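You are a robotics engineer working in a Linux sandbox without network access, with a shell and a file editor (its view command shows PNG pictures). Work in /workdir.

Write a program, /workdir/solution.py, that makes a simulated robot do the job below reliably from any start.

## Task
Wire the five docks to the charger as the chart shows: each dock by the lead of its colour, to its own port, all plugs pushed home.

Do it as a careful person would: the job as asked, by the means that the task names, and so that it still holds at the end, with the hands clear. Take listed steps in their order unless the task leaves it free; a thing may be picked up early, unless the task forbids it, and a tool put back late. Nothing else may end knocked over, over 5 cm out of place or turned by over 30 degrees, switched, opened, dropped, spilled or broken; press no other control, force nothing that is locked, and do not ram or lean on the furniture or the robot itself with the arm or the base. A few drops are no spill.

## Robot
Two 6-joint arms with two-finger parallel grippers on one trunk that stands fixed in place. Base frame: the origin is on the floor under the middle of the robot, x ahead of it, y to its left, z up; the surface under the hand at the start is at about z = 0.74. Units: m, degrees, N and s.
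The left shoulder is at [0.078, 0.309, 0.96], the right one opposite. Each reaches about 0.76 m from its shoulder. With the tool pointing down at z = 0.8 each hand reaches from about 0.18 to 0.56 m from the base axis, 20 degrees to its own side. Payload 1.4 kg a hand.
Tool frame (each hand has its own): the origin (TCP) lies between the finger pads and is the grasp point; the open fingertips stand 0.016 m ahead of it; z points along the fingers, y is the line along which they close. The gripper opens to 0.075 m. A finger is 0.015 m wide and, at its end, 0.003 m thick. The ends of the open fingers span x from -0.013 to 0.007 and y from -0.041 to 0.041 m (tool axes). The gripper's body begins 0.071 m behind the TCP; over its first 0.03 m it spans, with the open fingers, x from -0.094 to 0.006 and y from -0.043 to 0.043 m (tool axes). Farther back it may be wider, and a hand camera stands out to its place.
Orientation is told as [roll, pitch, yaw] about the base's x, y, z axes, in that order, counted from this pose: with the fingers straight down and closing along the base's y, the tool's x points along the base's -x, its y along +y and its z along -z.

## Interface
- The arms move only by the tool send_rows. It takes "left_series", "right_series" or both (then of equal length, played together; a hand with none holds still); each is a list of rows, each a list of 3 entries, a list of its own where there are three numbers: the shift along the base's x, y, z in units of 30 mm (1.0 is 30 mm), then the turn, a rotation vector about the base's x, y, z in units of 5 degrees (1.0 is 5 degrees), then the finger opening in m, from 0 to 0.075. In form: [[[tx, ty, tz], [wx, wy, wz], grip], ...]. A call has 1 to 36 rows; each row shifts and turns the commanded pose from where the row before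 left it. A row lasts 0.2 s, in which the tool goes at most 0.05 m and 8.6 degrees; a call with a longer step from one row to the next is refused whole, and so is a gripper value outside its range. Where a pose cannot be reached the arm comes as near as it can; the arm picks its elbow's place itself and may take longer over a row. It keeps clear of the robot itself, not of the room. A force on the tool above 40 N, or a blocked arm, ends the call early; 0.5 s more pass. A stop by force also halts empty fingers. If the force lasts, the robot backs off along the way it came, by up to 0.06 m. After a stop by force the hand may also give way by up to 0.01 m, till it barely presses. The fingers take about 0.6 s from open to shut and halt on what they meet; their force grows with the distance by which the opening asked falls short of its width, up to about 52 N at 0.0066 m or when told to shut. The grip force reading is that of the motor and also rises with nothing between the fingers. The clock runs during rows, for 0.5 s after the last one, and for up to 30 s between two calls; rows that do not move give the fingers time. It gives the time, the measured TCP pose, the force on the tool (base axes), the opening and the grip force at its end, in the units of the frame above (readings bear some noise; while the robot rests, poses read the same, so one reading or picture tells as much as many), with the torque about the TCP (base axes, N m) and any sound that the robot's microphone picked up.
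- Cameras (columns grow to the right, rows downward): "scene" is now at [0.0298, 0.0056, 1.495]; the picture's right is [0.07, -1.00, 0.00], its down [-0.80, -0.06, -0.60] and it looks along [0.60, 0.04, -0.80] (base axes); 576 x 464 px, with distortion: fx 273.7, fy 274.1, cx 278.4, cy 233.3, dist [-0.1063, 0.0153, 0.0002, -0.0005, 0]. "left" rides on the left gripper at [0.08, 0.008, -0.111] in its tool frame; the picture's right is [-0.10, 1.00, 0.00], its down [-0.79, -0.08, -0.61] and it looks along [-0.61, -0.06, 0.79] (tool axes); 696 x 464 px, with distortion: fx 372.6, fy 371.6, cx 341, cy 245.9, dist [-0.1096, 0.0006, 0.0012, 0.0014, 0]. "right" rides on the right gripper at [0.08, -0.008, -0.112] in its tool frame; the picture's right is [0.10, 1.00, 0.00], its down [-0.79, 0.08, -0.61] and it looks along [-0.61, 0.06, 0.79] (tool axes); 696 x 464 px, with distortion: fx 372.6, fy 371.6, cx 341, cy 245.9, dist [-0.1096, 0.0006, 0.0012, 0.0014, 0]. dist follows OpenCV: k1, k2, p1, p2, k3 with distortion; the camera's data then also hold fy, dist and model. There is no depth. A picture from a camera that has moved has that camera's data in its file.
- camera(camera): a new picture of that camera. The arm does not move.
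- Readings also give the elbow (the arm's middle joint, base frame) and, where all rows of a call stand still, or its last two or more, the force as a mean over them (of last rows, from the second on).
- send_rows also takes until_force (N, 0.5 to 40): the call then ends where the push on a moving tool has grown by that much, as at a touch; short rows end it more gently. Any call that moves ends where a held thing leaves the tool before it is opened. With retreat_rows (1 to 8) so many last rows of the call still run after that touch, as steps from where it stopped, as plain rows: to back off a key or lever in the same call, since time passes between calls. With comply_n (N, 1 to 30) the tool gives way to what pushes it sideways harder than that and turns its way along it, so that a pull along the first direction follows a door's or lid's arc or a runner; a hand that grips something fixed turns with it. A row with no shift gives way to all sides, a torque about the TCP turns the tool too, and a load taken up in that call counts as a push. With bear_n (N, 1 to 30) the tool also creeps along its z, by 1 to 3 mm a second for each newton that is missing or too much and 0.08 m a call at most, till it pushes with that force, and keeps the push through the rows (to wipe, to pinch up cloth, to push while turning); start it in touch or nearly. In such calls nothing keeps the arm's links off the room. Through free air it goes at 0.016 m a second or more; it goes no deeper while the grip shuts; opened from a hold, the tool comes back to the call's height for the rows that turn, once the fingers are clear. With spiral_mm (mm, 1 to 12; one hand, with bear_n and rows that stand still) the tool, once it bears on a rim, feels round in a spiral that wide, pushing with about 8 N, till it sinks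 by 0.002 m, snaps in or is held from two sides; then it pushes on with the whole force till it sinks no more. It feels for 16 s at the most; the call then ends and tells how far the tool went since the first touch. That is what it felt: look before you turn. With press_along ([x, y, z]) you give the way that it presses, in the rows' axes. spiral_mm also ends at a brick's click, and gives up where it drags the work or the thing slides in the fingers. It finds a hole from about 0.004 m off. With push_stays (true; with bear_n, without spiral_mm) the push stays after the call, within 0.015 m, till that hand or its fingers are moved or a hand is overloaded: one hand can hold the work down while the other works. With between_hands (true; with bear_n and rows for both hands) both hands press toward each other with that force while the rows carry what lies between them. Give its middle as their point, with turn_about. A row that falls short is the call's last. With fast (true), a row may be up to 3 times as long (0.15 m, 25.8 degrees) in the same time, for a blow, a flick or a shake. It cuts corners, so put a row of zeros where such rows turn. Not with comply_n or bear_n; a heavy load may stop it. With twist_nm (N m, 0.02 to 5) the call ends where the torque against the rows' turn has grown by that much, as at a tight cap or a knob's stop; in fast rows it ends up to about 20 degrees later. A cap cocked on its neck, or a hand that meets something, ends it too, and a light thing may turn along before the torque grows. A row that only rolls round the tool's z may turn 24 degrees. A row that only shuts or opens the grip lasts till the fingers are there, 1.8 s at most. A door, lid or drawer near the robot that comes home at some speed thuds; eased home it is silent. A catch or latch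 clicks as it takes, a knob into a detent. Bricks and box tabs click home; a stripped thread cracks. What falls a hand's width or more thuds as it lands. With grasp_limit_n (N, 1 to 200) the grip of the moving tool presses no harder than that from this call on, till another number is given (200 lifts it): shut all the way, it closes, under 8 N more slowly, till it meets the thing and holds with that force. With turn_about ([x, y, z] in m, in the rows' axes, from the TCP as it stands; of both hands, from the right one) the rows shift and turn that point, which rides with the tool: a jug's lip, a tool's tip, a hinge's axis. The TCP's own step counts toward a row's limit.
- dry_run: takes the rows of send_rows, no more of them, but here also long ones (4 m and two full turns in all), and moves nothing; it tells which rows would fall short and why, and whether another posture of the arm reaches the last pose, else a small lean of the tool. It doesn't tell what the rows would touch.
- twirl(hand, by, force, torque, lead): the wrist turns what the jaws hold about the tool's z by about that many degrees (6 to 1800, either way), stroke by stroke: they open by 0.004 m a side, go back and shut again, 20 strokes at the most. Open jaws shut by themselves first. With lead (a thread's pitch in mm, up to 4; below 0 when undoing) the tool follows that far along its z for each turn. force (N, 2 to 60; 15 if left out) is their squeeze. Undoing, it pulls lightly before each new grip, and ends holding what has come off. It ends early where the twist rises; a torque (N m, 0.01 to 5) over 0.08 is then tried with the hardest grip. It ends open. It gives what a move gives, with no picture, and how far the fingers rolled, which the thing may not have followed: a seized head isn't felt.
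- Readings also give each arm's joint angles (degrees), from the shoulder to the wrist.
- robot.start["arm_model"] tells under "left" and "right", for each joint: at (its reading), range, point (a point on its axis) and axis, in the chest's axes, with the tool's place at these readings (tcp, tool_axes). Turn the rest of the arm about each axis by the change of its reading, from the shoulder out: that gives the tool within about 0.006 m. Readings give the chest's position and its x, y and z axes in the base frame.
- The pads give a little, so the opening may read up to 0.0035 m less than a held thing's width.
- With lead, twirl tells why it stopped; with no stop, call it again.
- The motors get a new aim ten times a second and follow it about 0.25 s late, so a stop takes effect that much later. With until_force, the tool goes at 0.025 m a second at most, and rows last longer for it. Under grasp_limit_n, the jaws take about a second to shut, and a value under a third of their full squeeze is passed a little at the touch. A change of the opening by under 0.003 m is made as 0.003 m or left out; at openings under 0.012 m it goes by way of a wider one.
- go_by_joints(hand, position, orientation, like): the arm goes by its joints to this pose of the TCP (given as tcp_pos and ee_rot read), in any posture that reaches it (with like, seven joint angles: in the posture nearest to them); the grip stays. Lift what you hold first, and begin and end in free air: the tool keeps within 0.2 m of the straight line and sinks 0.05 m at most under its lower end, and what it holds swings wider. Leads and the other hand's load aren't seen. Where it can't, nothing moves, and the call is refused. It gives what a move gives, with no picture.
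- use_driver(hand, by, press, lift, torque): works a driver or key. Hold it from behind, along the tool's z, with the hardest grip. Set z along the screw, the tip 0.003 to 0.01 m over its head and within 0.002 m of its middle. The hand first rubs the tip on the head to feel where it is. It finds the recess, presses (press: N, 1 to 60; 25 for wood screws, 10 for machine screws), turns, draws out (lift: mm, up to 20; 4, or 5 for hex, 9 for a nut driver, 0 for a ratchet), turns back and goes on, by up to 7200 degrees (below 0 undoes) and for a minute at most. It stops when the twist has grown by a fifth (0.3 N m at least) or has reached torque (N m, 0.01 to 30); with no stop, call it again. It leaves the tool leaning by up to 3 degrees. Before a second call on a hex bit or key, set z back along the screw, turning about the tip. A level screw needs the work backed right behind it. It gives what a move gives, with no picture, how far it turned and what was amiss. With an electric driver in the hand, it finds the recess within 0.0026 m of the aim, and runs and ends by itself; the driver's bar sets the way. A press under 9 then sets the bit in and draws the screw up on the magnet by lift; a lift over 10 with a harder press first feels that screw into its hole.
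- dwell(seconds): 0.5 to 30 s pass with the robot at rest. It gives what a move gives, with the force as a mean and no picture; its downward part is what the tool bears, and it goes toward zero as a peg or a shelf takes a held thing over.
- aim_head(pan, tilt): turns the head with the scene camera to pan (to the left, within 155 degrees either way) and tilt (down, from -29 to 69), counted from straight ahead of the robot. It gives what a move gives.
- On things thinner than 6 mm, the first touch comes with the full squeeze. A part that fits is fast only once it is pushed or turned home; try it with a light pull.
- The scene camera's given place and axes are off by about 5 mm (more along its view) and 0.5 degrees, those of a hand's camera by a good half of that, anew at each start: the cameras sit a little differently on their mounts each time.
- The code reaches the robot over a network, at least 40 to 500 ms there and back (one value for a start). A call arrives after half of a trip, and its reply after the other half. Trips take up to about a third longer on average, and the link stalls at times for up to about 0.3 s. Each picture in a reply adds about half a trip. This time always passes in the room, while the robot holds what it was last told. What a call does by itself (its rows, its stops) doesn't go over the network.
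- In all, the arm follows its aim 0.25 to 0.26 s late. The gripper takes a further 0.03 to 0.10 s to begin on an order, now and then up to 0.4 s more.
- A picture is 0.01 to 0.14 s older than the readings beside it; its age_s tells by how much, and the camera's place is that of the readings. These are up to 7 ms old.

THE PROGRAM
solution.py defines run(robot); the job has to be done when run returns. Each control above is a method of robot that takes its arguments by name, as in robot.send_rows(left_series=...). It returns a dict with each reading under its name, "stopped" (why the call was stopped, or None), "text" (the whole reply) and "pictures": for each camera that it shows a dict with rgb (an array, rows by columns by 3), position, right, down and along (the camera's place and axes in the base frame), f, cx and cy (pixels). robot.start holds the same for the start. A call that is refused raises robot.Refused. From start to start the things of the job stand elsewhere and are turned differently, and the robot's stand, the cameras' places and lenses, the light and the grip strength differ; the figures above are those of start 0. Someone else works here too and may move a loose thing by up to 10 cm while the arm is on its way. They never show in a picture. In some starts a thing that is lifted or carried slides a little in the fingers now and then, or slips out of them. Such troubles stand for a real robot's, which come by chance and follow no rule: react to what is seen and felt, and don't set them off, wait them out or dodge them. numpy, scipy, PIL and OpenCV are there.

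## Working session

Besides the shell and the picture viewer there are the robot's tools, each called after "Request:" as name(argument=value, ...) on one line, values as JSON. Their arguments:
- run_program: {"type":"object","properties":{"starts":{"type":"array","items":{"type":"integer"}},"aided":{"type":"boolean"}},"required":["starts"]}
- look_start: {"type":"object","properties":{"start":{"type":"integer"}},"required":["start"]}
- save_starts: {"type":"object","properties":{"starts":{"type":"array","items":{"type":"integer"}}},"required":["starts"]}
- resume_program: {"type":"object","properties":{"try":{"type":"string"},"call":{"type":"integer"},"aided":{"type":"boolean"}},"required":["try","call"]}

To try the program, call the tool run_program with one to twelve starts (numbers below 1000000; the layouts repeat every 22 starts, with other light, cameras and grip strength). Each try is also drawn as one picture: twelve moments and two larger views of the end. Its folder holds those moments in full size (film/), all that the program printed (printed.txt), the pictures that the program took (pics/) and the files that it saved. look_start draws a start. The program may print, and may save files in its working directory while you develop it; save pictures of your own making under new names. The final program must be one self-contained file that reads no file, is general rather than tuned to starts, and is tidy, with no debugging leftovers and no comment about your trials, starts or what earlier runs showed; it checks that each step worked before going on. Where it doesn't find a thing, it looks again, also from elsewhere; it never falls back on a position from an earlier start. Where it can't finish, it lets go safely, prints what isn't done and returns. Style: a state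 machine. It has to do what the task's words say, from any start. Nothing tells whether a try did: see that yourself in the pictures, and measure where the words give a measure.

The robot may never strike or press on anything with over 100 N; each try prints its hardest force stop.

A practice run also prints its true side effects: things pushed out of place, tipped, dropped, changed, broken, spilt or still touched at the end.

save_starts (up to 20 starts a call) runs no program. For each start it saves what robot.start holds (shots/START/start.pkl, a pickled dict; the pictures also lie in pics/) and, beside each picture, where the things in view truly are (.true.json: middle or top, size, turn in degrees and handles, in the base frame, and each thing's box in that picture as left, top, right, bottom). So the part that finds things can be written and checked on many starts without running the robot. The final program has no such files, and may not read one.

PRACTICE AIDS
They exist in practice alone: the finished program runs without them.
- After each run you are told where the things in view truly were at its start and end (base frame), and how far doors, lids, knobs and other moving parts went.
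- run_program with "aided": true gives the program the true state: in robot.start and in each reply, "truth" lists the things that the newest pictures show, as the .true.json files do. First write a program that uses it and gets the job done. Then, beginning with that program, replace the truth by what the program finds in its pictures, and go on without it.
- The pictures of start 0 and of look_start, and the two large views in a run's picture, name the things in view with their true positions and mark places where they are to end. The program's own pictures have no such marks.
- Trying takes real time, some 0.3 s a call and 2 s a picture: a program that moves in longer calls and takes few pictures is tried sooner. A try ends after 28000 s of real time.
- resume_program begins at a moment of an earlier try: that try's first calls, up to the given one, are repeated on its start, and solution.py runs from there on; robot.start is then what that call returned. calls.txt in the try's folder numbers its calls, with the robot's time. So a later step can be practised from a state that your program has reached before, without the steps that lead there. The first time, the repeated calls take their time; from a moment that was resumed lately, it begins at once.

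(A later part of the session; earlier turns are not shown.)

View /workdir/tmp/a.png

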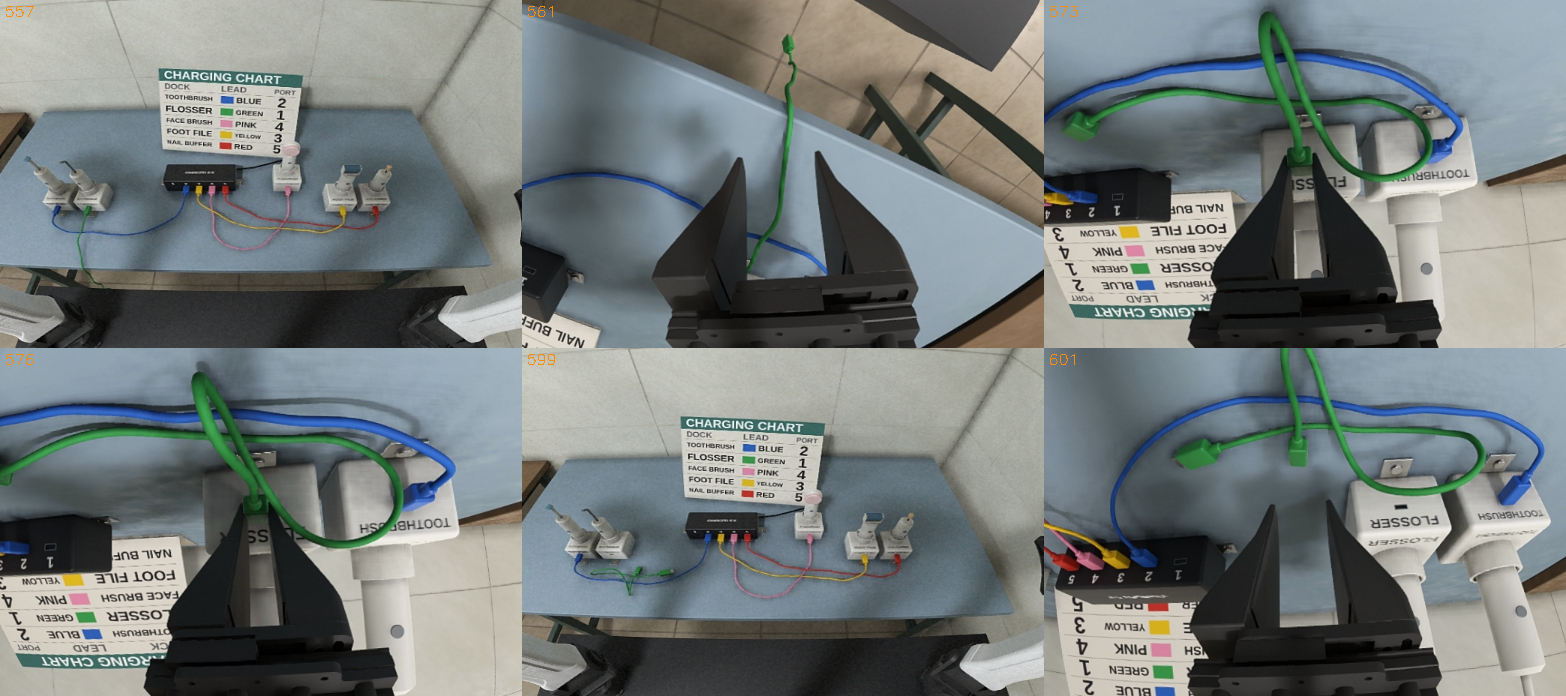

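```bash
cd /workdir && ls && wc -l src/*.py && cat build.sh && cat src/p7_job.py
```

```text
__pycache__
build.sh
dev
pics
runs
shots
solution.py
src
start0
tmp
   156 src/p1_core.py
   251 src/p2_arm.py
   204 src/p3_head.py
   201 src/p4_hand.py
   367 src/p5_plug.py
   207 src/p6_plan.py
   870 src/p7_job.py
  2256 total
#!/bin/bash
cd /workdir
if [ "$1" = final ]; then cat src/p*.py > solution.py; else cat src/p*.py dev/dbg.py dev/hooks.py $1 > solution.py; fi
python3 -m py_compile solution.py


# ----------------------------------------------------------------------------
# The job as a state machine: each state does one step, checks it and names the next.
#
# Cords that hook each other pull plugs out, so the work goes in this order: the dock
# plugs of the leads that lie the right way round; then the leads that lie the wrong
# way round are drawn out lengthwise to their docks' side; then the charger plugs of
# the former; last the latter, one whole lead at a time.
# ----------------------------------------------------------------------------

HEAD_POSES = [(0, 54), (18, 50), (-18, 50), (8, 44), (-8, 58)]
SURVEY_POSES = [(0, 28, 0, 0.24), (24, 36, -13, 0.21), (-24, 36, 13, 0.21), (0, 42, 0, 0.19)]
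LOOK_POSES = [(0, 0, 0, 0.2), (0, 12, 0, 0.2), (0, -12, 0, 0.2), (30, 0, 0, 0.2), (-30, 0, 0, 0.2),
              (0, 24, 0, 0.21), (0, 12, 0, 0.26), (0, 28, 0, 0.28), (0, 0, 0, 0.33), (0, 12, 0, 0.4)]
CHART_POSES = [(-28, 45, 0, 0.5), (-15, 50, 0, 0.5), (-38, 50, 0, 0.5), (0, 50, 0, 0.52), (15, 50, 0, 0.5)]
STROKES = [(18, 3), (25, 0), (29, 0), (33, 0), (22, 4), (36, 0)]    # newtons of push, degrees of rocking
PULLS = [8, 14, 20, 26, 32]                     # newtons
AIM_HEIGHTS = [0.0008, 0.0023, -0.0007, 0.0008]
NOSE_UP = {"flat": DEG, "small": -DEG}          # a flat plug jams when its nose droops
TOW = 0.475                                     # how far past its port a crossed lead's plug is drawn
SKIM = 0.015                                    # a cord that is pushed back from higher up kinks and twists
HANG = 0.54                                     # a lead hangs free from a hand this far above the table
PROUD = 0.002                                   # a plug that stands out farther is not home
MOST_TRIES, MOST_RESEATS, MOST_SETBACKS = 30, 6, 70


class End:
    """One end of a lead and the socket it belongs in."""

    def __init__(self, lead, kind, socket, name):
        self.lead, self.kind, self.socket, self.name = lead, kind, socket, name
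        self.other = self.plug = None
        self.seated = self.snapped = self.doubted = self.waiting = self.overboard = False
        self.crossed = self.told_apart = self.seen = self.tug_failed = self.on_side = False
        self.tries = self.fumbles = self.reseats = self.tows = self.tips = 0
        self.roll = 0.0
        self.stages, self.tugs = [], []

    @property
    def home(self):
        width, thick = (THICK, WIDTH[self.kind]) if self.on_side else (WIDTH[self.kind], THICK)
        return Plug(self.socket.point - EX * BODY / 2, 0, width, thick=thick)

    @property
    def place(self):
        return self.home.centre if self.seated or self.plug is None else self.plug.centre

    @property
    def span(self):
        """From this end's socket to the other's."""
        return self.other.socket.point - self.socket.point

    @property
    def lean(self):
        """The hand's roll for taking the plug by its sides."""
        return np.clip(self.roll, -MOST_LEAN, MOST_LEAN)

    @property
    def needs_tipping(self):
        return abs(self.roll - self.lean) > 20 * DEG

    @property
    def needs_tow(self):
        return (self.crossed and not self.socket.in_dock and not self.other.seated and self.tows < 4
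                and (self.place - self.socket.point)[1] * np.sign(self.span[1]) < TOW - 0.08)

    def swap(self, plug):
        """What was taken for this end is the lead's other one."""
        self.plug, self.other.plug = self.other.plug, plug

    def rank(self):
        if self.overboard:
            step = -1, self.other.seated
        elif self.needs_tow:
            step = 1, length(self.span)
        elif self.crossed:
            step = 3, -length(self.span), not self.socket.in_dock
        elif self.socket.in_dock:
            step = 0, -length(self.span)
        else:
            step = 2 if self.other.seated else 4, -self.place[1] * np.sign(self.span[1])
        return self.tries > MOST_TRIES / 2, step[0] > 2, self.waiting and step[0] < 3, *step


class Wiring:
    def __init__(self, robot):
        self.robot = robot
        self.arms = [Arm(robot, side) for side in SIDES]
        self.fixtures, self.ends = [], []
        self.end = self.grip = self.hold = self.taken = self.head_pose = None
        self.looks = self.setbacks = self.tip_sense = 0
        self.inspected = self.towing = False
        self.troubles = Setback, robot.Refused, ValueError, IndexError, cv2.error

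    def run(self):
        state = self.find_layout
        while state:
            try:
                state = state()
            except self.troubles as trouble:
                print(f"{state.__name__}: {trouble}")
                self.setbacks += 1
                state = self.recover if self.setbacks < MOST_SETBACKS else self.finish

    # -- helpers

    def fixed(self):
        return self.fixtures + [box(end.socket.point, [-0.04, -0.009, -0.006], [0, 0.009, 0.006])
                                for end in self.ends if end.seated]

    def obstacles(self, arm):
        return self.fixed() + [box(other.pose[0], [-0.14, -0.09, -0.02], [0.11, 0.09, 0.3])
                               for other in self.arms if other is not arm]

    def go(self, arm, pose, cruise=CRUISE, needed=True):
        """Takes a hand to a pose; tells if there was a way."""
        anchor = self.end.other.place if self.taken and self.end.other.seated else None
        way = route(arm, pose, self.obstacles(arm), anchor, cruise)
        if way:
            arm.travel(*way)
            arm.settle()
        elif needed:
            raise Setback(f"the {arm.side} hand finds no clear way")
        return bool(way)

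    def park(self, but=None):
        for arm in self.arms:
            place = np.array([0.22, 0.5 * np.sign(arm.linkage.base[1]), 1.0])
            if arm is not but and length(arm.pose[0] - place) > 0.02:
                self.go(arm, (place, tool_axes(0, 0)))

    def nearest_first(self, point):
        return sorted(self.arms, key=lambda arm: abs(arm.linkage.base[1] - point[1]))

    def head_view(self, number):
        pan, tilt = pose = HEAD_POSES[number % len(HEAD_POSES)]
        if pose != self.head_pose:
            self.robot.aim_head(pan=pan, tilt=tilt)
            self.head_pose = pose
        return View(self.robot.camera(camera="scene")["pictures"]["scene"])

    def views_of(self, point, arms, poses, most):
        """Hand views of a point, from the first few poses of each arm that have room."""
        for arm in arms:
            origin, camera = arm.camera_in_tool()
            left = most
            for yaw, pitch, roll, distance in poses:
                axes = tool_axes(yaw * DEG, pitch * DEG, roll * DEG)
                tcp = point - axes @ (origin + distance * camera @ [0, -np.sin(17 * DEG), np.cos(17 * DEG)])
                if left and room(arm, tcp, axes, arm.grip, self.fixed()) > 0.026:
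                    self.park(but=arm)
                    if self.go(arm, (tcp, axes), needed=False):
                        left -= 1
                        yield arm.look()

    def socket_shift(self, view, socket):
        """How far a socket shows from where the arm's model has it."""
        near = [other for other in self.survey.sockets
                if other.in_dock == socket.in_dock and length(other.point - socket.point) < 0.04]
        shift, score = face_shift(view, near, self.eyes[view.arm].masks(view).max(-1).astype(np.float32))
        if score < 0.3:
            raise Setback("the socket does not show")
        return shift

    # -- states: finding things

    def find_layout(self):
        self.park()
        self.looks += 1
        head = self.head_view(self.looks - 1)
        charger, docks, white = find_fixtures(head)
        self.chart = find_chart(head, white)
        self.survey = Survey(self.arms, head, charger, docks)
        self.fixtures = fixture_boxes(self.survey.feet)
        self.eyes = {"head": Eye(white, table_tint(head)[0])}
        return self.measure_sockets

    def survey_with(self, arm):
        """Shows a hand's camera the charger and the docks on its side, each from several places."""
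        survey, views = self.survey, []
        docks = sorted(survey.docks, key=lambda dock: abs(dock.point[1] - arm.linkage.base[1]))
        docks = [dock for dock in docks if dock is docks[0] or dock.point[1] * arm.linkage.base[1] > 0]
        for target in docks + [survey.ports[COUNT // 2]]:
            group = [target] if target.in_dock else survey.ports
            for yaw, pitch, roll, distance in SURVEY_POSES:
                poses = [(yaw * share, pitch - lower, roll, distance + more)
                         for more in (0, 0.025, 0.05) for share in (1, 0.6, 0.3) for lower in (0, 8, 16, 24)]
                for view in self.views_of(target.point, [arm], poses, 1):
                    reach = 0.015 if not target.in_dock else 0.025 if len(views) > 1 else 0.042
                    if survey.sight(arm, view, group, reach):
                        views.append(view)
                        survey.fit()
                        survey.sight(arm, view, [dock for dock in survey.docks if dock not in group], 0.008)
                        self.fixtures = fixture_boxes(survey.feet)
        if len(views) < 4:
            raise Setback(f"the {arm.side} hand sees too few sockets")
        survey.find_fingertips(arm, views)
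        faces = [view.sample(view.rgb, face_grid(dock.point - EZ * 0.008, 0.02, 0.008, 0))
                 for dock in survey.docks for owner, view, _ in dock.sightings if owner is arm]
        self.eyes[arm] = Eye(np.median(tint(faces), (0, 1, 2)), table_tint(*views)[0])

    def measure_sockets(self):
        survey = self.survey
        for arm in self.arms:
            self.survey_with(arm)
        self.park()
        survey.fit()
        if min(len(socket.sightings) for socket in survey.sockets) < 2:
            raise Setback("a socket was not found")
        for socket in survey.sockets:
            socket.learn_face()
        self.fixtures = fixture_boxes(survey.feet)
        self.planner = Planner(self.arms, self.fixtures)
        return self.read_chart

    def read_chart(self):
        """Reads the chart from the head and, where something hides part of it, also from the hands."""
        survey, columns = self.survey, [(None, 0)] * 3
        from_hands = self.views_of(self.chart[145, 240], self.arms, CHART_POSES, 3)
        for view in itertools.chain([survey.head], from_hands):
            rows = chart_rows(view, self.chart)
            if rows:
                read = map(best_match, chart_scores(rows, survey.docks, survey.ports))
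                columns = [max(both, key=lambda match: match[1]) for both in zip(columns, read)]
            matches, margins = zip(*columns)
            if min(margins) > 0.2:
                break
        if min(margins) < 0.13:
            raise Setback("the chart cannot be read")
        for lead, dock, port in sorted(zip(*matches)):
            name = list(PALETTE)[lead]
            print(f"chart: the {name} lead joins dock {dock + 1} and port {port + 1}, from the left")
            flat = End(lead, "flat", survey.ports[port], f"the {name} lead's charger plug")
            small = End(lead, "small", survey.docks[dock], f"the {name} lead's dock plug")
            flat.other, small.other = small, flat
            self.ends += [flat, small]
        return self.choose

    def follow_cord(self, end):
        """Places a plug that does not show by where its cord runs."""
        point = self.table.free_end(end.lead, end.plug and end.place, end.other.place)
        if point is not None:
            end.plug = Plug(point, bearing(point - end.other.place), WIDTH[end.kind])
            end.overboard = self.table.margin(point) < BRINK

    def follow_lead(self, flat, small):
        """Tells from the head's view which of a lead's loose plugs now lies where."""
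        def cost(plugs):
            moved = sum(0.4 if new is None else 0 if end.plug is None else min(length(new.centre - end.place), 0.35)
                        for end, new in zip(loose, plugs))
            both = len(plugs) == 2 and None not in plugs
            return moved + 0.05 * sum(map(seen.index, plugs)) + (0.1 * (plugs[0].width < plugs[1].width) if both else 0)

        loose = [end for end in (flat, small) if not end.seated]
        seen = self.table.plugs[flat.lead] + [None, None]
        plugs = min(itertools.permutations(seen, len(loose)), key=cost)
        for end, plug in sorted(zip(loose, plugs), key=lambda pair: pair[1] is None):
            end.plug, end.overboard = plug or end.plug, False
            if plug is None:
                self.follow_cord(end)
        if len(loose) == 2 and flat.plug and small.plug:
            flat.crossed = small.crossed = (small.place - flat.place) @ flat.span < 0

    def choose(self):
        """Looks the table over and picks the plug to deal with next."""
        self.park()
        for arm in self.arms:
            if any("pop" in sound for sound in arm.heard):
                for end in self.ends:
                    end.doubted |= end.seated
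            arm.heard.clear()
        if any(end.doubted for end in self.ends):
            return self.inspect
        self.table = Tabletop(self.survey.place_head(self.head_view(0)), self.eyes["head"], self.fixed())
        for flat, small in zip(self.ends[::2], self.ends[1::2]):
            self.follow_lead(flat, small)
        return self.take_next

    def take_next(self):
        ends = [end for end in self.ends if not end.seated and end.tries < MOST_TRIES]
        if ends:
            self.end, self.inspected = min(ends, key=End.rank), False
            self.towing = self.end.needs_tow
            return self.locate
        if self.inspected:
            return self.finish
        for end in self.ends:
            end.doubted = end.seated
        self.inspected = True
        return self.inspect

    def spot(self, view, near, reach):
        """Notes the loose plugs of the lead at hand that a view shows; tells if the wanted one is there."""
        end, eye = self.end, self.eyes[view.arm]
        plugs = plugs_in_view(view, eye.cover(view, end.lead), near, reach)
        if end.other.seated:
            twin = np.array([end.other.place, view.on_plane(view.project(end.other.place), 2, LYING)])
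            plugs = [plug for plug in plugs if length(plug.centre - twin).min() > 0.045]
        plugs.sort(key=lambda plug: length(plug.centre - end.place))
        for plug in plugs:
            nearer = end.plug and length(plug.centre - end.place) < length(plug.centre - end.other.place)
< truncated lines 326-589 >
...       raise Setback(f"no piece of the cord of {end.name} can be taken")
        end.tugs.append(piece.centre)
        arm = grip.arm
        self.park(but=arm)
        arm.grip = piece.width + SPREAD
        tcp, axes = grip.pose(piece.centre, piece.yaw)
        self.go(arm, (tcp + EZ * HOVER, axes))
        self.descend(arm, tcp, axes)
        if not 0.001 < arm.width < 0.006:
            raise Setback(f"the fingers closed to {arm.width} m on the cord of {end.name}")
        self.hold, self.taken = None, (arm, tcp, axes)
        self.lift(SKIM)
        tcp, axes = grip.pose(stage.centre, stage.yaw)
        if self.dangles():
            self.haul(arm, tcp, axes)
        self.put_down(arm, tcp, axes, low=True)
        end.fumbles, end.tug_failed = 0, False
        return self.choose

    # -- states: plugging in

    def see_hold(self):
        """Looks how the plug sits in the hand; gives the view."""
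        arm = self.grip.arm
        view = arm.look()
        if arm.width < 0.008 or self.hold.refit(view, self.eyes[arm], self.end.lead) > 0.35:
            raise Setback(f"{self.end.name} is not in the hand as it should be")
        return view

    def facing(self, tip):
        """The tool's pose that holds the plug straight with its tip at a point."""
        axes = tool_axes(0, np.clip(self.hold.pitch + NOSE_UP[self.end.kind], *PITCH_RANGE))
        return tip - self.hold.plug((np.zeros(3), axes)).tip, axes

    def back_off(self, arm, tcp, axes, most):
        """How far, up to some most, the hand has room to draw back from a pose."""
        backs = np.arange(most, 0.005, -0.003)
        clear = room(arm, tcp - np.outer(backs[:-1] + 0.005, EX), axes, 0.02, self.fixtures) > 0
        return backs[np.argmax(np.r_[clear, True])]

    def carry(self):
        end, arm = self.end, self.grip.arm
        tcp, axes = self.facing(end.socket.point)
        back = self.back_off(arm, tcp, axes, 0.043)
        goal = tcp - EX * 0.7 * back + EZ * 0.008
        if end.crossed and end.other.seated:
            high = (goal + end.other.place) / 2 * [1, 1, 0] - EX * 0.11 + EZ * (TABLE + 0.22)
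            if room(arm, high, axes, 0.02, self.obstacles(arm)) > 0.02:
                self.go(arm, (high, axes), needed=False)
        if back < 0.035 and self.go(arm, (goal + EZ * 0.07, axes), needed=False):
            arm.move((goal, axes), step=0.012)  # a narrow gap between the socket and the robot's own base
        else:
            self.go(arm, (goal, axes))
        if length(arm.pose[0] - goal) > 0.025:
            raise Setback(f"{end.name} is held back by its cord")
        self.see_hold()
        return self.align

    def miss(self):
        """How far the plug's tip is from the socket across its face, as the hand's camera sees it."""
        socket, view = self.end.socket, self.see_hold()
        tip = view.on_plane(view.project(self.hold.plug(view.tool).tip), 0, socket.point[0])
        return tip - socket.point - self.socket_shift(view, socket) - EZ * AIM_HEIGHTS[self.rounds]

    def align(self):
        """Taps the socket's face with the plug's tip till it lands in the socket's mouth."""
        arm, point = self.grip.arm, self.end.socket.point
        if not self.rounds:
            self.aim = self.facing(point)
        (tcp, axes), before = self.aim, 0
        back = self.back_off(arm, tcp, axes, 0.02)
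        # Straight ahead of the shoulder the base joint hardly turns on the way in, and would
        # stick anywhere within its friction: a swerve brings it there always from one side.
        base = arm.joints_for(tcp, axes)[0][0]
        swerve = EY * 0.011 * np.sign(base) * (abs(base) < 20 * DEG)
        for tap in range(14):
            arm.move((tcp - EX * back, axes), (tcp - EX * back + swerve, axes), (tcp - EX * back, axes),
                     step=0.007 if swerve.any() else 0.012, free=False)
            arm.travel(np.linspace(tcp - EX * back * 0.8, tcp + EX * 0.002, 6), np.array([axes] * 6),
                       force=(np.outer([0, 0, 0, 0, 1, 2.5], EX), point), hold=3)
            miss = self.miss()
            if abs(self.hold.pitch - np.clip(self.hold.pitch, *PITCH_RANGE)) > 3 * DEG and tap:
                raise Setback(f"{self.end.name} sits askew in the hand")
            askew = length(spin_between(self.facing(point)[1], axes))
            if abs(miss).max() < 0.001 + 0.00005 * tap and askew < (2 + 0.2 * tap) * DEG:
                self.aim = tcp, axes
                return self.push
            if not tap and not self.rounds:
                short = np.clip(arm.pose[0][0] - tcp[0], -0.005, 0.005)
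                miss -= short * (EX + EZ * 0.7 * (short > 0))
            tcp = tcp - miss * np.where(miss * before < 0, 0.6, 1 if abs(miss).max() > 0.003 else 0.7)
            before = miss
            if askew > 1.5 * DEG:
                tcp, axes = self.facing(self.hold.plug((tcp, axes)).tip)
            if length(tcp - self.facing(point)[0]) > 0.025:
                break
        raise Setback(f"{self.end.name} does not come to its socket")

    def stroke(self, force, rocking=0):
        """Pushes the plug along its socket once; gives what was heard."""
        arm, point, heard = self.grip.arm, self.end.socket.point, len(self.grip.arm.heard)
        tcp, axes = self.aim
        held = 6 if rocking else 4
        pushes = np.r_[np.linspace(0.25, 1, 8), np.ones(held), 0.7, 0.4, 0.1, 0] * force
        rocks = turn(1, np.r_[np.zeros(7), np.sin(np.arange(1, held + 1) * np.pi / 3), np.zeros(5)] * rocking * DEG)
        arm.follow(point + rocks @ (tcp - point) + EX * 0.006, rocks @ axes, (np.outer(pushes, EX), point), hold=0)
        return " ".join(arm.heard[heard:])

    def straighten(self):
        """Swings the aim about the socket's mouth, so that the plug in it comes level."""
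        (tcp, axes), point = self.aim, self.end.socket.point
        tilt = self.hold.plug(self.see_hold().tool).tilt
        droop = NOSE_UP[self.end.kind] - tilt
        swing = turn(1, -np.clip(droop, -1.5 * DEG, 2.5 * DEG))
        if abs(droop) < 9 * DEG and PITCH_RANGE[0] < np.arccos(-(swing @ axes)[2, 2]) < PITCH_RANGE[1]:
            self.aim = point + swing @ (tcp - point), swing @ axes

    def push(self):
        """Pushes in strokes of growing force till the plug snaps, then once more to its stop.

        Once its tip is in, the socket bears the plug: it is then never pulled out again.
        """
        arm = self.grip.arm
        mouth = arm.pose[0][0]
        for force, rocking in STROKES:
            if "snap" in self.stroke(force, rocking):
                self.end.snapped = True
                self.stroke(22)
                return self.release
            if not self.taken or arm.pose[0][0] > mouth + 0.0023:
                self.taken = None
                self.straighten()
            elif abs(self.miss()).max() > 0.002:
                break
        if not self.taken:
            self.end.doubted = True
            return self.release
        self.rounds += 1
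        if self.rounds < len(AIM_HEIGHTS):
            return self.align
        raise Setback(f"{self.end.name} does not go into its socket")

    def release(self):
        arm = self.grip.arm
        tcp, axes = arm.pose
        arm.follow(tcp[None], axes[None], hold=2, free=False)
        self.taken, self.end.seated, self.end.plug = None, True, None
        arm.set_grip(arm.width + 0.012)
        arm.move((tcp + [-0.01, 0, 0.045], axes), step=0.02, free=False)
        arm.settle()
        print(f"{self.end.name} is " + ("in, to be looked at" if self.end.doubted else "home"))
        return self.choose

    # -- states: checks, trouble and the end

    def standing_out(self, view, end):
        """How far a plug stands out from its place in its socket; without end if it is not there."""
        guess = end.home
        try:
            guess.centre += self.socket_shift(view, end.socket)
        except Setback:
            return np.inf
        plug, error = fit_plug(view, self.eyes[view.arm].cover(view, end.lead), guess,
                               [0.003, 0.001, 0, 3 * DEG, 0.0005, 5 * DEG])
        return guess.centre[0] - plug.centre[0] if error < 0.35 else np.inf

    def inspect(self):
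        """Looks at each plug that may or may not be home."""
        for end in sorted(self.ends, key=lambda end: end.socket.point[1]):
            if not end.doubted:
                continue
            outs = []
            for view in self.views_of(end.home.centre, self.nearest_first(end.home.centre), LOOK_POSES[5:], 2):
                outs.append(self.standing_out(view, end))
                for near in self.ends:
                    if near is not end and near.doubted and near.seated and length(near.place - end.place) < 0.1:
                        near.doubted = self.standing_out(view, near) > PROUD / 2
                if outs[0] < PROUD / 2 or len(outs) == 2:
                    break
            out = np.mean([out for out in outs if np.isfinite(out)] or np.inf)
            allowed = 2 * PROUD if end.snapped and end.reseats else PROUD
            end.doubted, end.seated = False, end.seated and out < allowed
            if not end.seated:
                print(f"{end.name} is not home")
                if out < 0.012 and end.reseats < MOST_RESEATS:
                    self.end, end.plug = end, end.home
                    end.plug.centre[0] -= out
                    return self.reseat
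        return self.choose

    def take_in_socket(self):
        """Takes the plug that is in its socket and sets it straight; gives the arm and its pose."""
        end, point = self.end, self.end.socket.point
        self.stage, self.inspected, end.doubted = None, False, True
        self.take(Grip(self.planner.pushers(end.home)[0], PUSH_PITCH), end.plug)
        (arm, tcp, axes), self.taken = self.taken, None
        swing = turn(2, -end.plug.yaw)
        tcp, axes = point + swing @ (tcp - point), swing @ axes
        arm.move((tcp, axes), twist=2 * DEG, free=False)
        return arm, tcp, axes

    def draw_out(self, arm, tcp, axes):
        arm.move((tcp - EX * self.back_off(arm, tcp, axes, 0.03), axes), step=0.005, free=False)
        self.taken = arm, *self.grip.pose((self.end.home.centre - EX * 0.05) * [1, 1, 0] + EZ * LYING, 0)

    def reseat(self):
        """Pushes a plug that hangs in its socket home, to be looked at again.

        One that stays stuck is drawn out and put in afresh.
        """
        end = self.end
        end.reseats += 1
        arm, tcp, axes = self.take_in_socket()
        if end.reseats % 2 or end.snapped:
            self.aim = tcp + EX * (end.socket.point[0] - end.plug.tip[0]), axes
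            return self.push
        self.draw_out(arm, tcp, axes)
        self.see_hold()
        return self.align

    def unplug(self):
        """Pulls out the seated plug of a lead whose other one dangles, so as to lift the whole lead by it."""
        self.end.tries += 3
        end = self.end = self.end.other
        end.plug = end.home
        arm, tcp, axes = self.take_in_socket()
        self.aim = tcp - EX * self.back_off(arm, tcp, axes, 0.024), axes
        if not any("pop" in self.stroke(-force) or arm.pose[0][0] < tcp[0] - 0.008 for force in PULLS):
            raise Setback(f"{end.name} does not come out")
        end.seated = end.snapped = False
        self.draw_out(arm, tcp, axes)
        return self.hoist

    def hoist(self):
        """Lifts a lead till it hangs free above a clear spot, from where it is laid down on the way to its socket.

        The hanging plug comes to lie flat if the hand points along that way.
        """
        end, arm, table = self.end, self.grip.arm, self.table
        yaws, ways = np.array([-45, 0, 45]) * DEG, end.home.centre - STAGES
        highs, axes = STAGES + EZ * HANG + EX * 0.03, tool_axes(yaws, 90 * DEG)
        cost = (abs(length(ways) - 0.38) + 0.5 * length(STAGES - end.other.home.centre)
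                + 5 * (0.14 - table.margin(STAGES)).clip(0) + table.hazard(STAGES, HEADINGS, end.lead).min(-1)
                + 5 * (0.08 - gap(STAGES[..., None, :], 0, self.fixed())).clip(0))
        cost = cost[..., None] + 0.3 * abs(wrap(yaws - bearing(ways)[..., None]))
        cost[room(arm, highs[..., None, :], axes, arm.grip, self.obstacles(arm)) < 0.02] = np.inf
        *spot, yaw = np.unravel_index(cost.argmin(), cost.shape)
        arm.settle()
        self.go(arm, (arm.pose[0] * [1, 1, 0] + EZ * (LYING + HANG), tool_axes(0, 90 * DEG)), needed=False)
        self.go(arm, (highs[tuple(spot)], axes[yaw]), needed=False)
        return self.carry

    def resting_pose(self):
        """Where to set down what a hand holds: a plug nearby, since a cord that is pushed back shoves others."""
        end, (arm, tcp, axes) = self.end, self.taken
        if self.hold:
            centre, across = arm.pose[0] * [1, 1, 0] + EZ * LYING, arm.pose[1][:, 1] * (-1) ** self.grip.flipped
            end.plug = Plug(centre, bearing(across) - np.pi / 2, end.plug.width)
            choice = self.planner.cheapest([self.grip], end.plug, end.other.place, self.stage_cost(), self.fixed())
            if choice:
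                end.plug = choice[1]
                return self.grip.pose(end.plug.centre, end.plug.yaw)
        return tcp, axes

    def let_go(self):
        """Sets down what a hand holds, opens the fingers and lifts the hands off the table."""
        if self.taken and self.taken[0].width > 0.001:
            arm = self.taken[0]
            try:
                tcp, axes = arm.pose
                if length(tcp - self.end.home.centre) < 0.03:
                    arm.move((tcp - EX * self.back_off(arm, tcp, axes, 0.03), axes), step=0.012, free=False)
                if tcp[2] > TABLE + 0.022:
                    arm.settle()
                    self.put_down(arm, *self.resting_pose())
            except self.troubles as trouble:
                print(f"setting down: {trouble}")
        self.taken = None
        for arm in self.arms:
            if arm.grip < 0.005:
                arm.set_grip(arm.width + 0.014)
            if arm.pose[0][2] < TABLE + HOVER:
                arm.rise(0.045)
            arm.settle()

    def recover(self):
        if self.end and any(length(arm.pose[0] - self.end.home.centre) < 0.03 for arm in self.arms):
            self.end.doubted = True
        self.let_go()
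        if self.ends:
            return self.choose
        return self.find_layout if self.looks < 2 * len(HEAD_POSES) else self.finish

    def finish(self):
        try:
            self.let_go()
            self.park()
        except self.troubles as trouble:
            print(f"finish: {trouble}")
        left = [end.name for end in self.ends if not end.seated] if self.ends else ["all the wiring"]
        print("not done: " + ", ".join(left) if left else "all five docks are wired")


def run(robot):
    Wiring(robot).run()
```

```bash
cd /workdir && sed -n 318,592p src/p7_job.py
```

```text
                    if grip.can_push and grip.arm in pushers and not self.towing][:1]
            arms += [arm for arm in self.nearest_first(guess.centre) if arm not in arms]
            for view in self.views_of(guess.centre, arms, LOOK_POSES, 2):
                if self.spot(view, guess.centre, 0.12):
                    sure = end.plug.kind == end.kind or end.other.seated or end.told_apart
                    return self.plan if sure else self.tell_apart
        return self.search

    def tell_apart(self):
        """A plug looks like its lead's other one: they are mixed up, unless that one looks the same."""
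        end, other = self.end, self.end.other
        end.told_apart = other.told_apart = True
        end.fumbles -= 1
        for view in self.views_of(other.place, self.nearest_first(other.place)[:1], LOOK_POSES, 2):
            plugs = plugs_in_view(view, self.eyes[view.arm].cover(view, end.lead), other.place, 0.12)
            kinds = [plug.kind for plug in plugs if length(plug.centre - end.place) > 0.045]
            if other.kind in kinds:
                return self.locate
            if kinds:
                break
        end.swap(end.plug)
        return self.choose

    def search(self):
        """Looks along the table for a plug that is not where it was thought to be."""
        end = self.end
        end.tries += 3 * (not len(self.table.cord(end.lead)))
        if end.fumbles % 2 and not self.dangles():
            middle = np.mean([socket.point for socket in self.survey.sockets], 0) * [1, 1, 0] - EX * 0.1 + EZ * LYING
            for near in middle + np.outer(np.linspace(-0.5, 0.5, 6), EY):
                for view in self.views_of(near, self.nearest_first(near)[:1], LOOK_POSES[-3:], 1):
                    if self.spot(view, near, 0.19):
                        return self.locate if end.tries < MOST_TRIES else self.choose
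        if (self.table.margin(self.table.cord(end.lead)) < BRINK).any():
            self.follow_cord(end)
        return self.unplug if self.dangles() and end.other.seated else self.tug

    # -- states: taking a plug

    def stage_cost(self):
        """For each stage and heading, how badly it suits the plug at hand."""
        end, other = self.end, self.end.other
        moves, from_other = STAGES - end.place, STAGES - other.place
        cost = 20 * (length(from_other) - LEASH + 0.03).clip(0) * other.seated
        if self.towing:
            lane = sum(ahead.crossed and ahead.socket.in_dock and length(ahead.span) > length(end.span) + 1e-6
                       for ahead in self.ends)
            cost += 4 * abs(STAGES[..., 0] - other.socket.point[0] + 0.065 + 0.05 * lane)
            cost += 2 * abs(STAGES[..., 1] - end.socket.point[1] - (TOW + 0.04 * lane) * np.sign(end.span[1]))
            cost += sum(10 * (0.035 - abs(STAGES[..., 0] - later.place[0])).clip(0)
                        for later in self.ends if later.needs_tow and later is not end)
        else:
            cost += sum(0.6 * (length(STAGES - used) < 0.05) for used in end.stages)
            cost += length(moves) + 2 * (-moves @ end.plug.axes[:, 0]).clip(0) + (0.33 - length(from_other)).clip(0)
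            cost += 0.5 * length(STAGES - end.home.centre)
        swing = 0.5 * (60 * DEG - abs(wrap(HEADINGS - end.plug.yaw))).clip(0) * end.needs_tipping
        return (cost[..., None] + self.table.hazard(STAGES, HEADINGS, end.lead) + swing
                + 1.5 * (1 - self.planner.readiness(end.home, end.lean)) + 0.25 * (abs(HEADINGS) - 75 * DEG).clip(0))

    def plan(self):
        """Takes the plug straight home if a grip allows, else first to a better place."""
        end, around = self.end, self.around
        if end.kind == "flat" != end.plug.kind and not end.needs_tipping:
            end.roll = np.copysign(90 * DEG, end.roll)
        grips = self.planner.open_grips(end.plug, self.fixed(), end.lean)
        if (around.covered or around.pinned) and not end.waiting and end.rank()[3] < 3:
            end.waiting, end.tries, end.fumbles = True, end.tries - 1, end.fumbles - 1
            return self.take_next
        if end.fumbles % 3 == 0 or ((around.covered or self.table.margin(end.place) < 0.006) and not end.tug_failed):
            return self.tug
        end.tug_failed = False
        steep = [grip for grip in grips if grip.steep]
        direct = [grip for grip in grips if grip.can_push and grip.arm in self.planner.pushers(end.home)]
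        awkward = end.needs_tipping or end.fumbles > 1 or (around.flanked and len(end.stages) < 3)
        if direct and not self.towing and not (steep and awkward):
            self.grip, self.stage = direct[0], None
            return self.grasp
        cost, first = self.stage_cost(), np.sign(end.roll) * (1 if end.tips % 2 else -1)
        for sense in (first, -first, 0) if end.needs_tipping else (0,):
            choice = self.planner.cheapest(steep or grips, end.plug, end.other.place, cost, self.fixed(), sense)
            if choice:
                (self.grip, self.stage), self.tip_sense = choice, sense
                return self.grasp
        return self.tug

    def last_look(self, view, grip, guess):
        """Fits a plug from just above it."""
        eye, lead = self.eyes[grip.arm], self.end.lead
        if grip.steep:
            along, up = (0.004, 0) if grip.pitch < 20 * DEG else (0.0003, 0.002)
            plug, error = fit_plug(view, eye.cover(view, lead), guess, [along, 0.005, up, 3 * DEG, 0.001, 0])
        else:
            plug, error = fit_from_behind(view, eye, lead, guess)
        if error > 0.3:
            raise Setback(f"{self.end.name} does not lie where it was seen")
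        return plug

    def descend(self, arm, tcp, axes):
        """Lowers the open fingers round what they are to take, and shuts them."""
        arm.move((tcp + EZ * 0.015, axes), (tcp, axes), step=0.008, free=False)
        off = arm.pose[0] - tcp
        if length(off) > 0.003:
            arm.move((tcp - 0.8 * off, axes), step=0.008, free=False)
        if arm.pose[0][2] > tcp[2] + 0.0045:
            raise Setback(f"something is in the fingers' way at {self.end.name}")
        arm.set_grip(0, 4)

    def feel(self, view, grip, plug):
        """Tells from the fingers' opening how they hold a plug, and notes how it lay."""
        end, arm = self.end, grip.arm
        felt = next((name for name, width in FELT.items() if abs(arm.width - width) < 0.001), None)
        may_be_rolled = not grip.steep or plug.width > WIDTH[end.kind] + 0.001
        off = abs(wrap(2 * (ROLLS - grip.roll * (-1) ** grip.flipped))) / 2
        if felt == end.other.kind == end.plug.kind and not end.other.seated:
            end.swap(plug)
            return felt
        if felt == "on its side" and not end.socket.round:
            rolls = ROLLS[off > 50 * DEG]
        elif may_be_rolled and 0.0012 < arm.width - FELT[end.kind] < 0.0045:
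            felt, rolls = "on an edge", ROLLS[abs(off - 42 * DEG) < 20 * DEG]
        else:
            end.roll = 0.0 if grip.steep else end.roll
            return felt
        guess = Plug(end.plug.centre, plug.yaw, WIDTH[end.kind])
        end.roll = best_roll(view, self.eyes[arm].cover(view, end.lead), guess, rolls)
        return felt

    def take(self, grip, guess):
        end, arm = self.end, grip.arm
        self.park(but=arm)
        arm.grip = WIDTH[end.kind] + SPREAD
        if grip.roll and not grip.steep:
            guess = Plug(guess.centre, guess.yaw, WIDTH[end.kind]).rolled(grip.roll)
            arm.grip -= SPREAD / 4
        tcp, axes = grip.pose(guess.centre, guess.yaw)
        self.go(arm, (tcp + EZ * HOVER, axes))
        arm.move((tcp + EZ * 0.025, axes), step=0.015)
        view = arm.look()
        plug = self.last_look(view, grip, guess)
        tilt = plug.tilt if grip.room(plug.centre, plug.yaw, self.fixed(), arm.grip, plug.tilt) > 0.002 else 0
        if plug.tilt < tilt - 9 * DEG:
            raise Setback(f"{end.name} lies nose down")
        tcp, axes = grip.pose(plug.centre, plug.yaw, tilt)
        if tilt:
            arm.move((tcp + EZ * 0.025, axes), step=0.015)
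        if grip.steep and end.fumbles % 3 == 1:
            end.fumbles += 1                    # where a steep grip fails, only the cord can be taken
        self.descend(arm, tcp, axes)
        felt = self.feel(view, grip, plug)
        rolled, end.on_side = felt in ("on an edge", "on its side"), felt == "on its side"
        if felt != end.kind and not (end.on_side and end.socket.round) and not (rolled and self.stage):
            end.fumbles -= rolled and not (grip.roll or self.around.flanked)
            raise Setback(f"the fingers closed to {arm.width} m on {end.name}")
        end.plug, plug.width, plug.thick = plug, end.home.width, end.home.thick
        self.grip, self.hold, self.taken, self.rounds = grip, Hold(plug, arm.pose), (arm, tcp, axes), 0

    def lift(self, height=0.04):
        """Lifts what was taken; other plugs that lay under its cord may then come free."""
        arm, _, axes = self.taken
        arm.move((arm.pose[0] + EZ * height, axes), step=0.015, free=False)
        for end in self.ends:
            end.waiting = False

    def grasp(self):
        self.take(self.grip, self.end.plug)
        self.end.snapped = False
        self.lift()
        return self.set_aside if self.stage else self.carry

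    def put_down(self, arm, tcp, axes, away=EZ, low=False):
        self.go(arm, (tcp + EZ * (SKIM if low else 0.04), axes), TABLE if low else CRUISE)
        arm.move((tcp + EZ * 0.001, axes), step=0.012, free=False)
        self.taken = None
        arm.set_grip(arm.width + 0.016 * away[2])
        arm.move((tcp + away * HOVER, axes), step=0.02)

    def set_aside(self):
        """Puts the plug down at its stage; one that lay on its side is tipped over there."""
        end, arm, stage = self.end, self.grip.arm, self.stage
        way = self.grip.pose(stage.centre, stage.yaw)
        if self.tip_sense and end.needs_tipping:
            way, end.roll, end.tips = self.grip.tipping(stage, self.tip_sense, self.fixed()), 0.0, end.tips + 1
        self.put_down(arm, *way)
        end.plug, end.fumbles = stage, 0
        end.tows += self.towing
        end.stages += [stage.centre] * (not self.towing)
        return self.choose if self.towing or end.tries >= MOST_TRIES else self.locate

    def dangles(self):
        """Whether the plug at hand hangs down past the table's edge."""
        return self.end.plug and not self.end.seen and self.table.margin(self.end.place) < BRINK

    def tug_cost(self, piece):
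        """For each stage and heading, how badly it suits a piece of the cord at hand."""
        end, other, table = self.end, self.end.other, self.table
        to_plug = end.place - STAGES
        slack = max(length(piece.centre - other.place), 0.25 * end.seen) if other.seated else np.inf
        cost = (length(STAGES - piece.centre) + 3 * (0.1 - gap(STAGES[..., None, :], 0, self.fixed())).clip(0)
                + 20 * (length(STAGES - other.place) - slack).clip(0))[..., None]
        cost = cost + table.hazard(STAGES, HEADINGS, end.lead) / 2
        if self.dangles():
            plugs = STAGES[..., None, :] + 0.22 * turn(2, HEADINGS)[..., 0]
            return cost + 10 * ((0.13 - table.margin(STAGES)[..., None]).clip(0) + (0.1 - table.margin(plugs)).clip(0)
                                + (0.04 - gap(plugs[..., None, :], 0, self.fixed())).clip(0))
        too_short = (length(end.place - piece.centre) + 0.08 - length(to_plug)).clip(0)
        overshoot = (0.04 - table.margin(2 * STAGES - piece.centre)).clip(0)
        along = turn(2, bearing(other.place - piece.centre))[:, 0]
        shove = ((STAGES - piece.centre) @ along - table.run_out(other.place, along)).clip(0) * (not other.seated)
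        return (cost + (5 * too_short + 10 * overshoot + 3 * shove)[..., None]
                + 0.1 * abs(wrap(HEADINGS - bearing(to_plug)[..., None])))

    def plan_tug(self, view):
        """The piece of cord to pinch, the grip for it and where to draw it."""
        end = self.end

        def badness(found):
            point, free = found[0].centre, found[1]
            return (abs(length(point - end.place) - (0.02 if self.dangles() else 0.07)) + 15 * max(0.018 - free, 0)
                    + 10 * max(0.12 - length(point - end.other.place), 0)
                    + sum(0.2 * (length(point - tried) < 0.02) for tried in end.tugs))

        for piece, _ in sorted(cord_pieces(view, self.eyes[view.arm].masks(view), end.lead, end.place), key=badness):
            if self.table.margin(piece.centre) < 0.015:
                continue
            if piece.axes[:, 0] @ (end.place - piece.centre) < 0:
                piece.yaw = wrap(piece.yaw + np.pi)
            grips = [grip for grip in self.planner.open_grips(piece, self.fixed()) if grip.steep]
            choice = self.planner.cheapest(grips, piece, end.other.place, self.tug_cost(piece), self.fixed())
            if choice:
                return piece, *choice
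        return None

    def haul(self, arm, tcp, axes):
        """Lifts a dangling cord high above a pose, to bring its plug in."""
        for high in tcp + np.outer(np.arange(0.26, 0.05, -0.02), EZ):
            if self.go(arm, (high, axes), TABLE, needed=False):
                break

    def tug(self):
        """Draws a plug that cannot be seen or taken into the open, by its cord."""
        end = self.end
        end.tug_failed = True
        if end.plug is None:
            raise Setback(f"neither {end.name} nor its cord shows")
        near = end.place - end.plug.axes[:, 0] * 0.04
        views = self.views_of(near, self.nearest_first(near), LOOK_POSES[6:] + LOOK_POSES[:6], 2)
        piece, grip, stage = next(filter(None, map(self.plan_tug, views)), [None] * 3)
        if piece is None:
            raise Setback(f"no piece of the cord of {end.name} can be taken")
        end.tugs.append(piece.centre)
        arm = grip.arm
        self.park(but=arm)
        arm.grip = piece.width + SPREAD
        tcp, axes = grip.pose(piece.centre, piece.yaw)
        self.go(arm, (tcp + EZ * HOVER, axes))
        self.descend(arm, tcp, axes)
        if not 0.001 < arm.width < 0.006:
            raise Setback(f"the fingers closed to {arm.width} m on the cord of {end.name}")
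        self.hold, self.taken = None, (arm, tcp, axes)
        self.lift(SKIM)
        tcp, axes = grip.pose(stage.centre, stage.yaw)
        if self.dangles():
            self.haul(arm, tcp, axes)
        self.put_down(arm, tcp, axes, low=True)
        end.fumbles, end.tug_failed = 0, False
        return self.choose

    # -- states: plugging in

    def see_hold(self):
        """Looks how the plug sits in the hand; gives the view."""
        arm = self.grip.arm
        view = arm.look()
        if arm.width < 0.008 or self.hold.refit(view, self.eyes[arm], self.end.lead) > 0.35:
            raise Setback(f"{self.end.name} is not in the hand as it should be")
```

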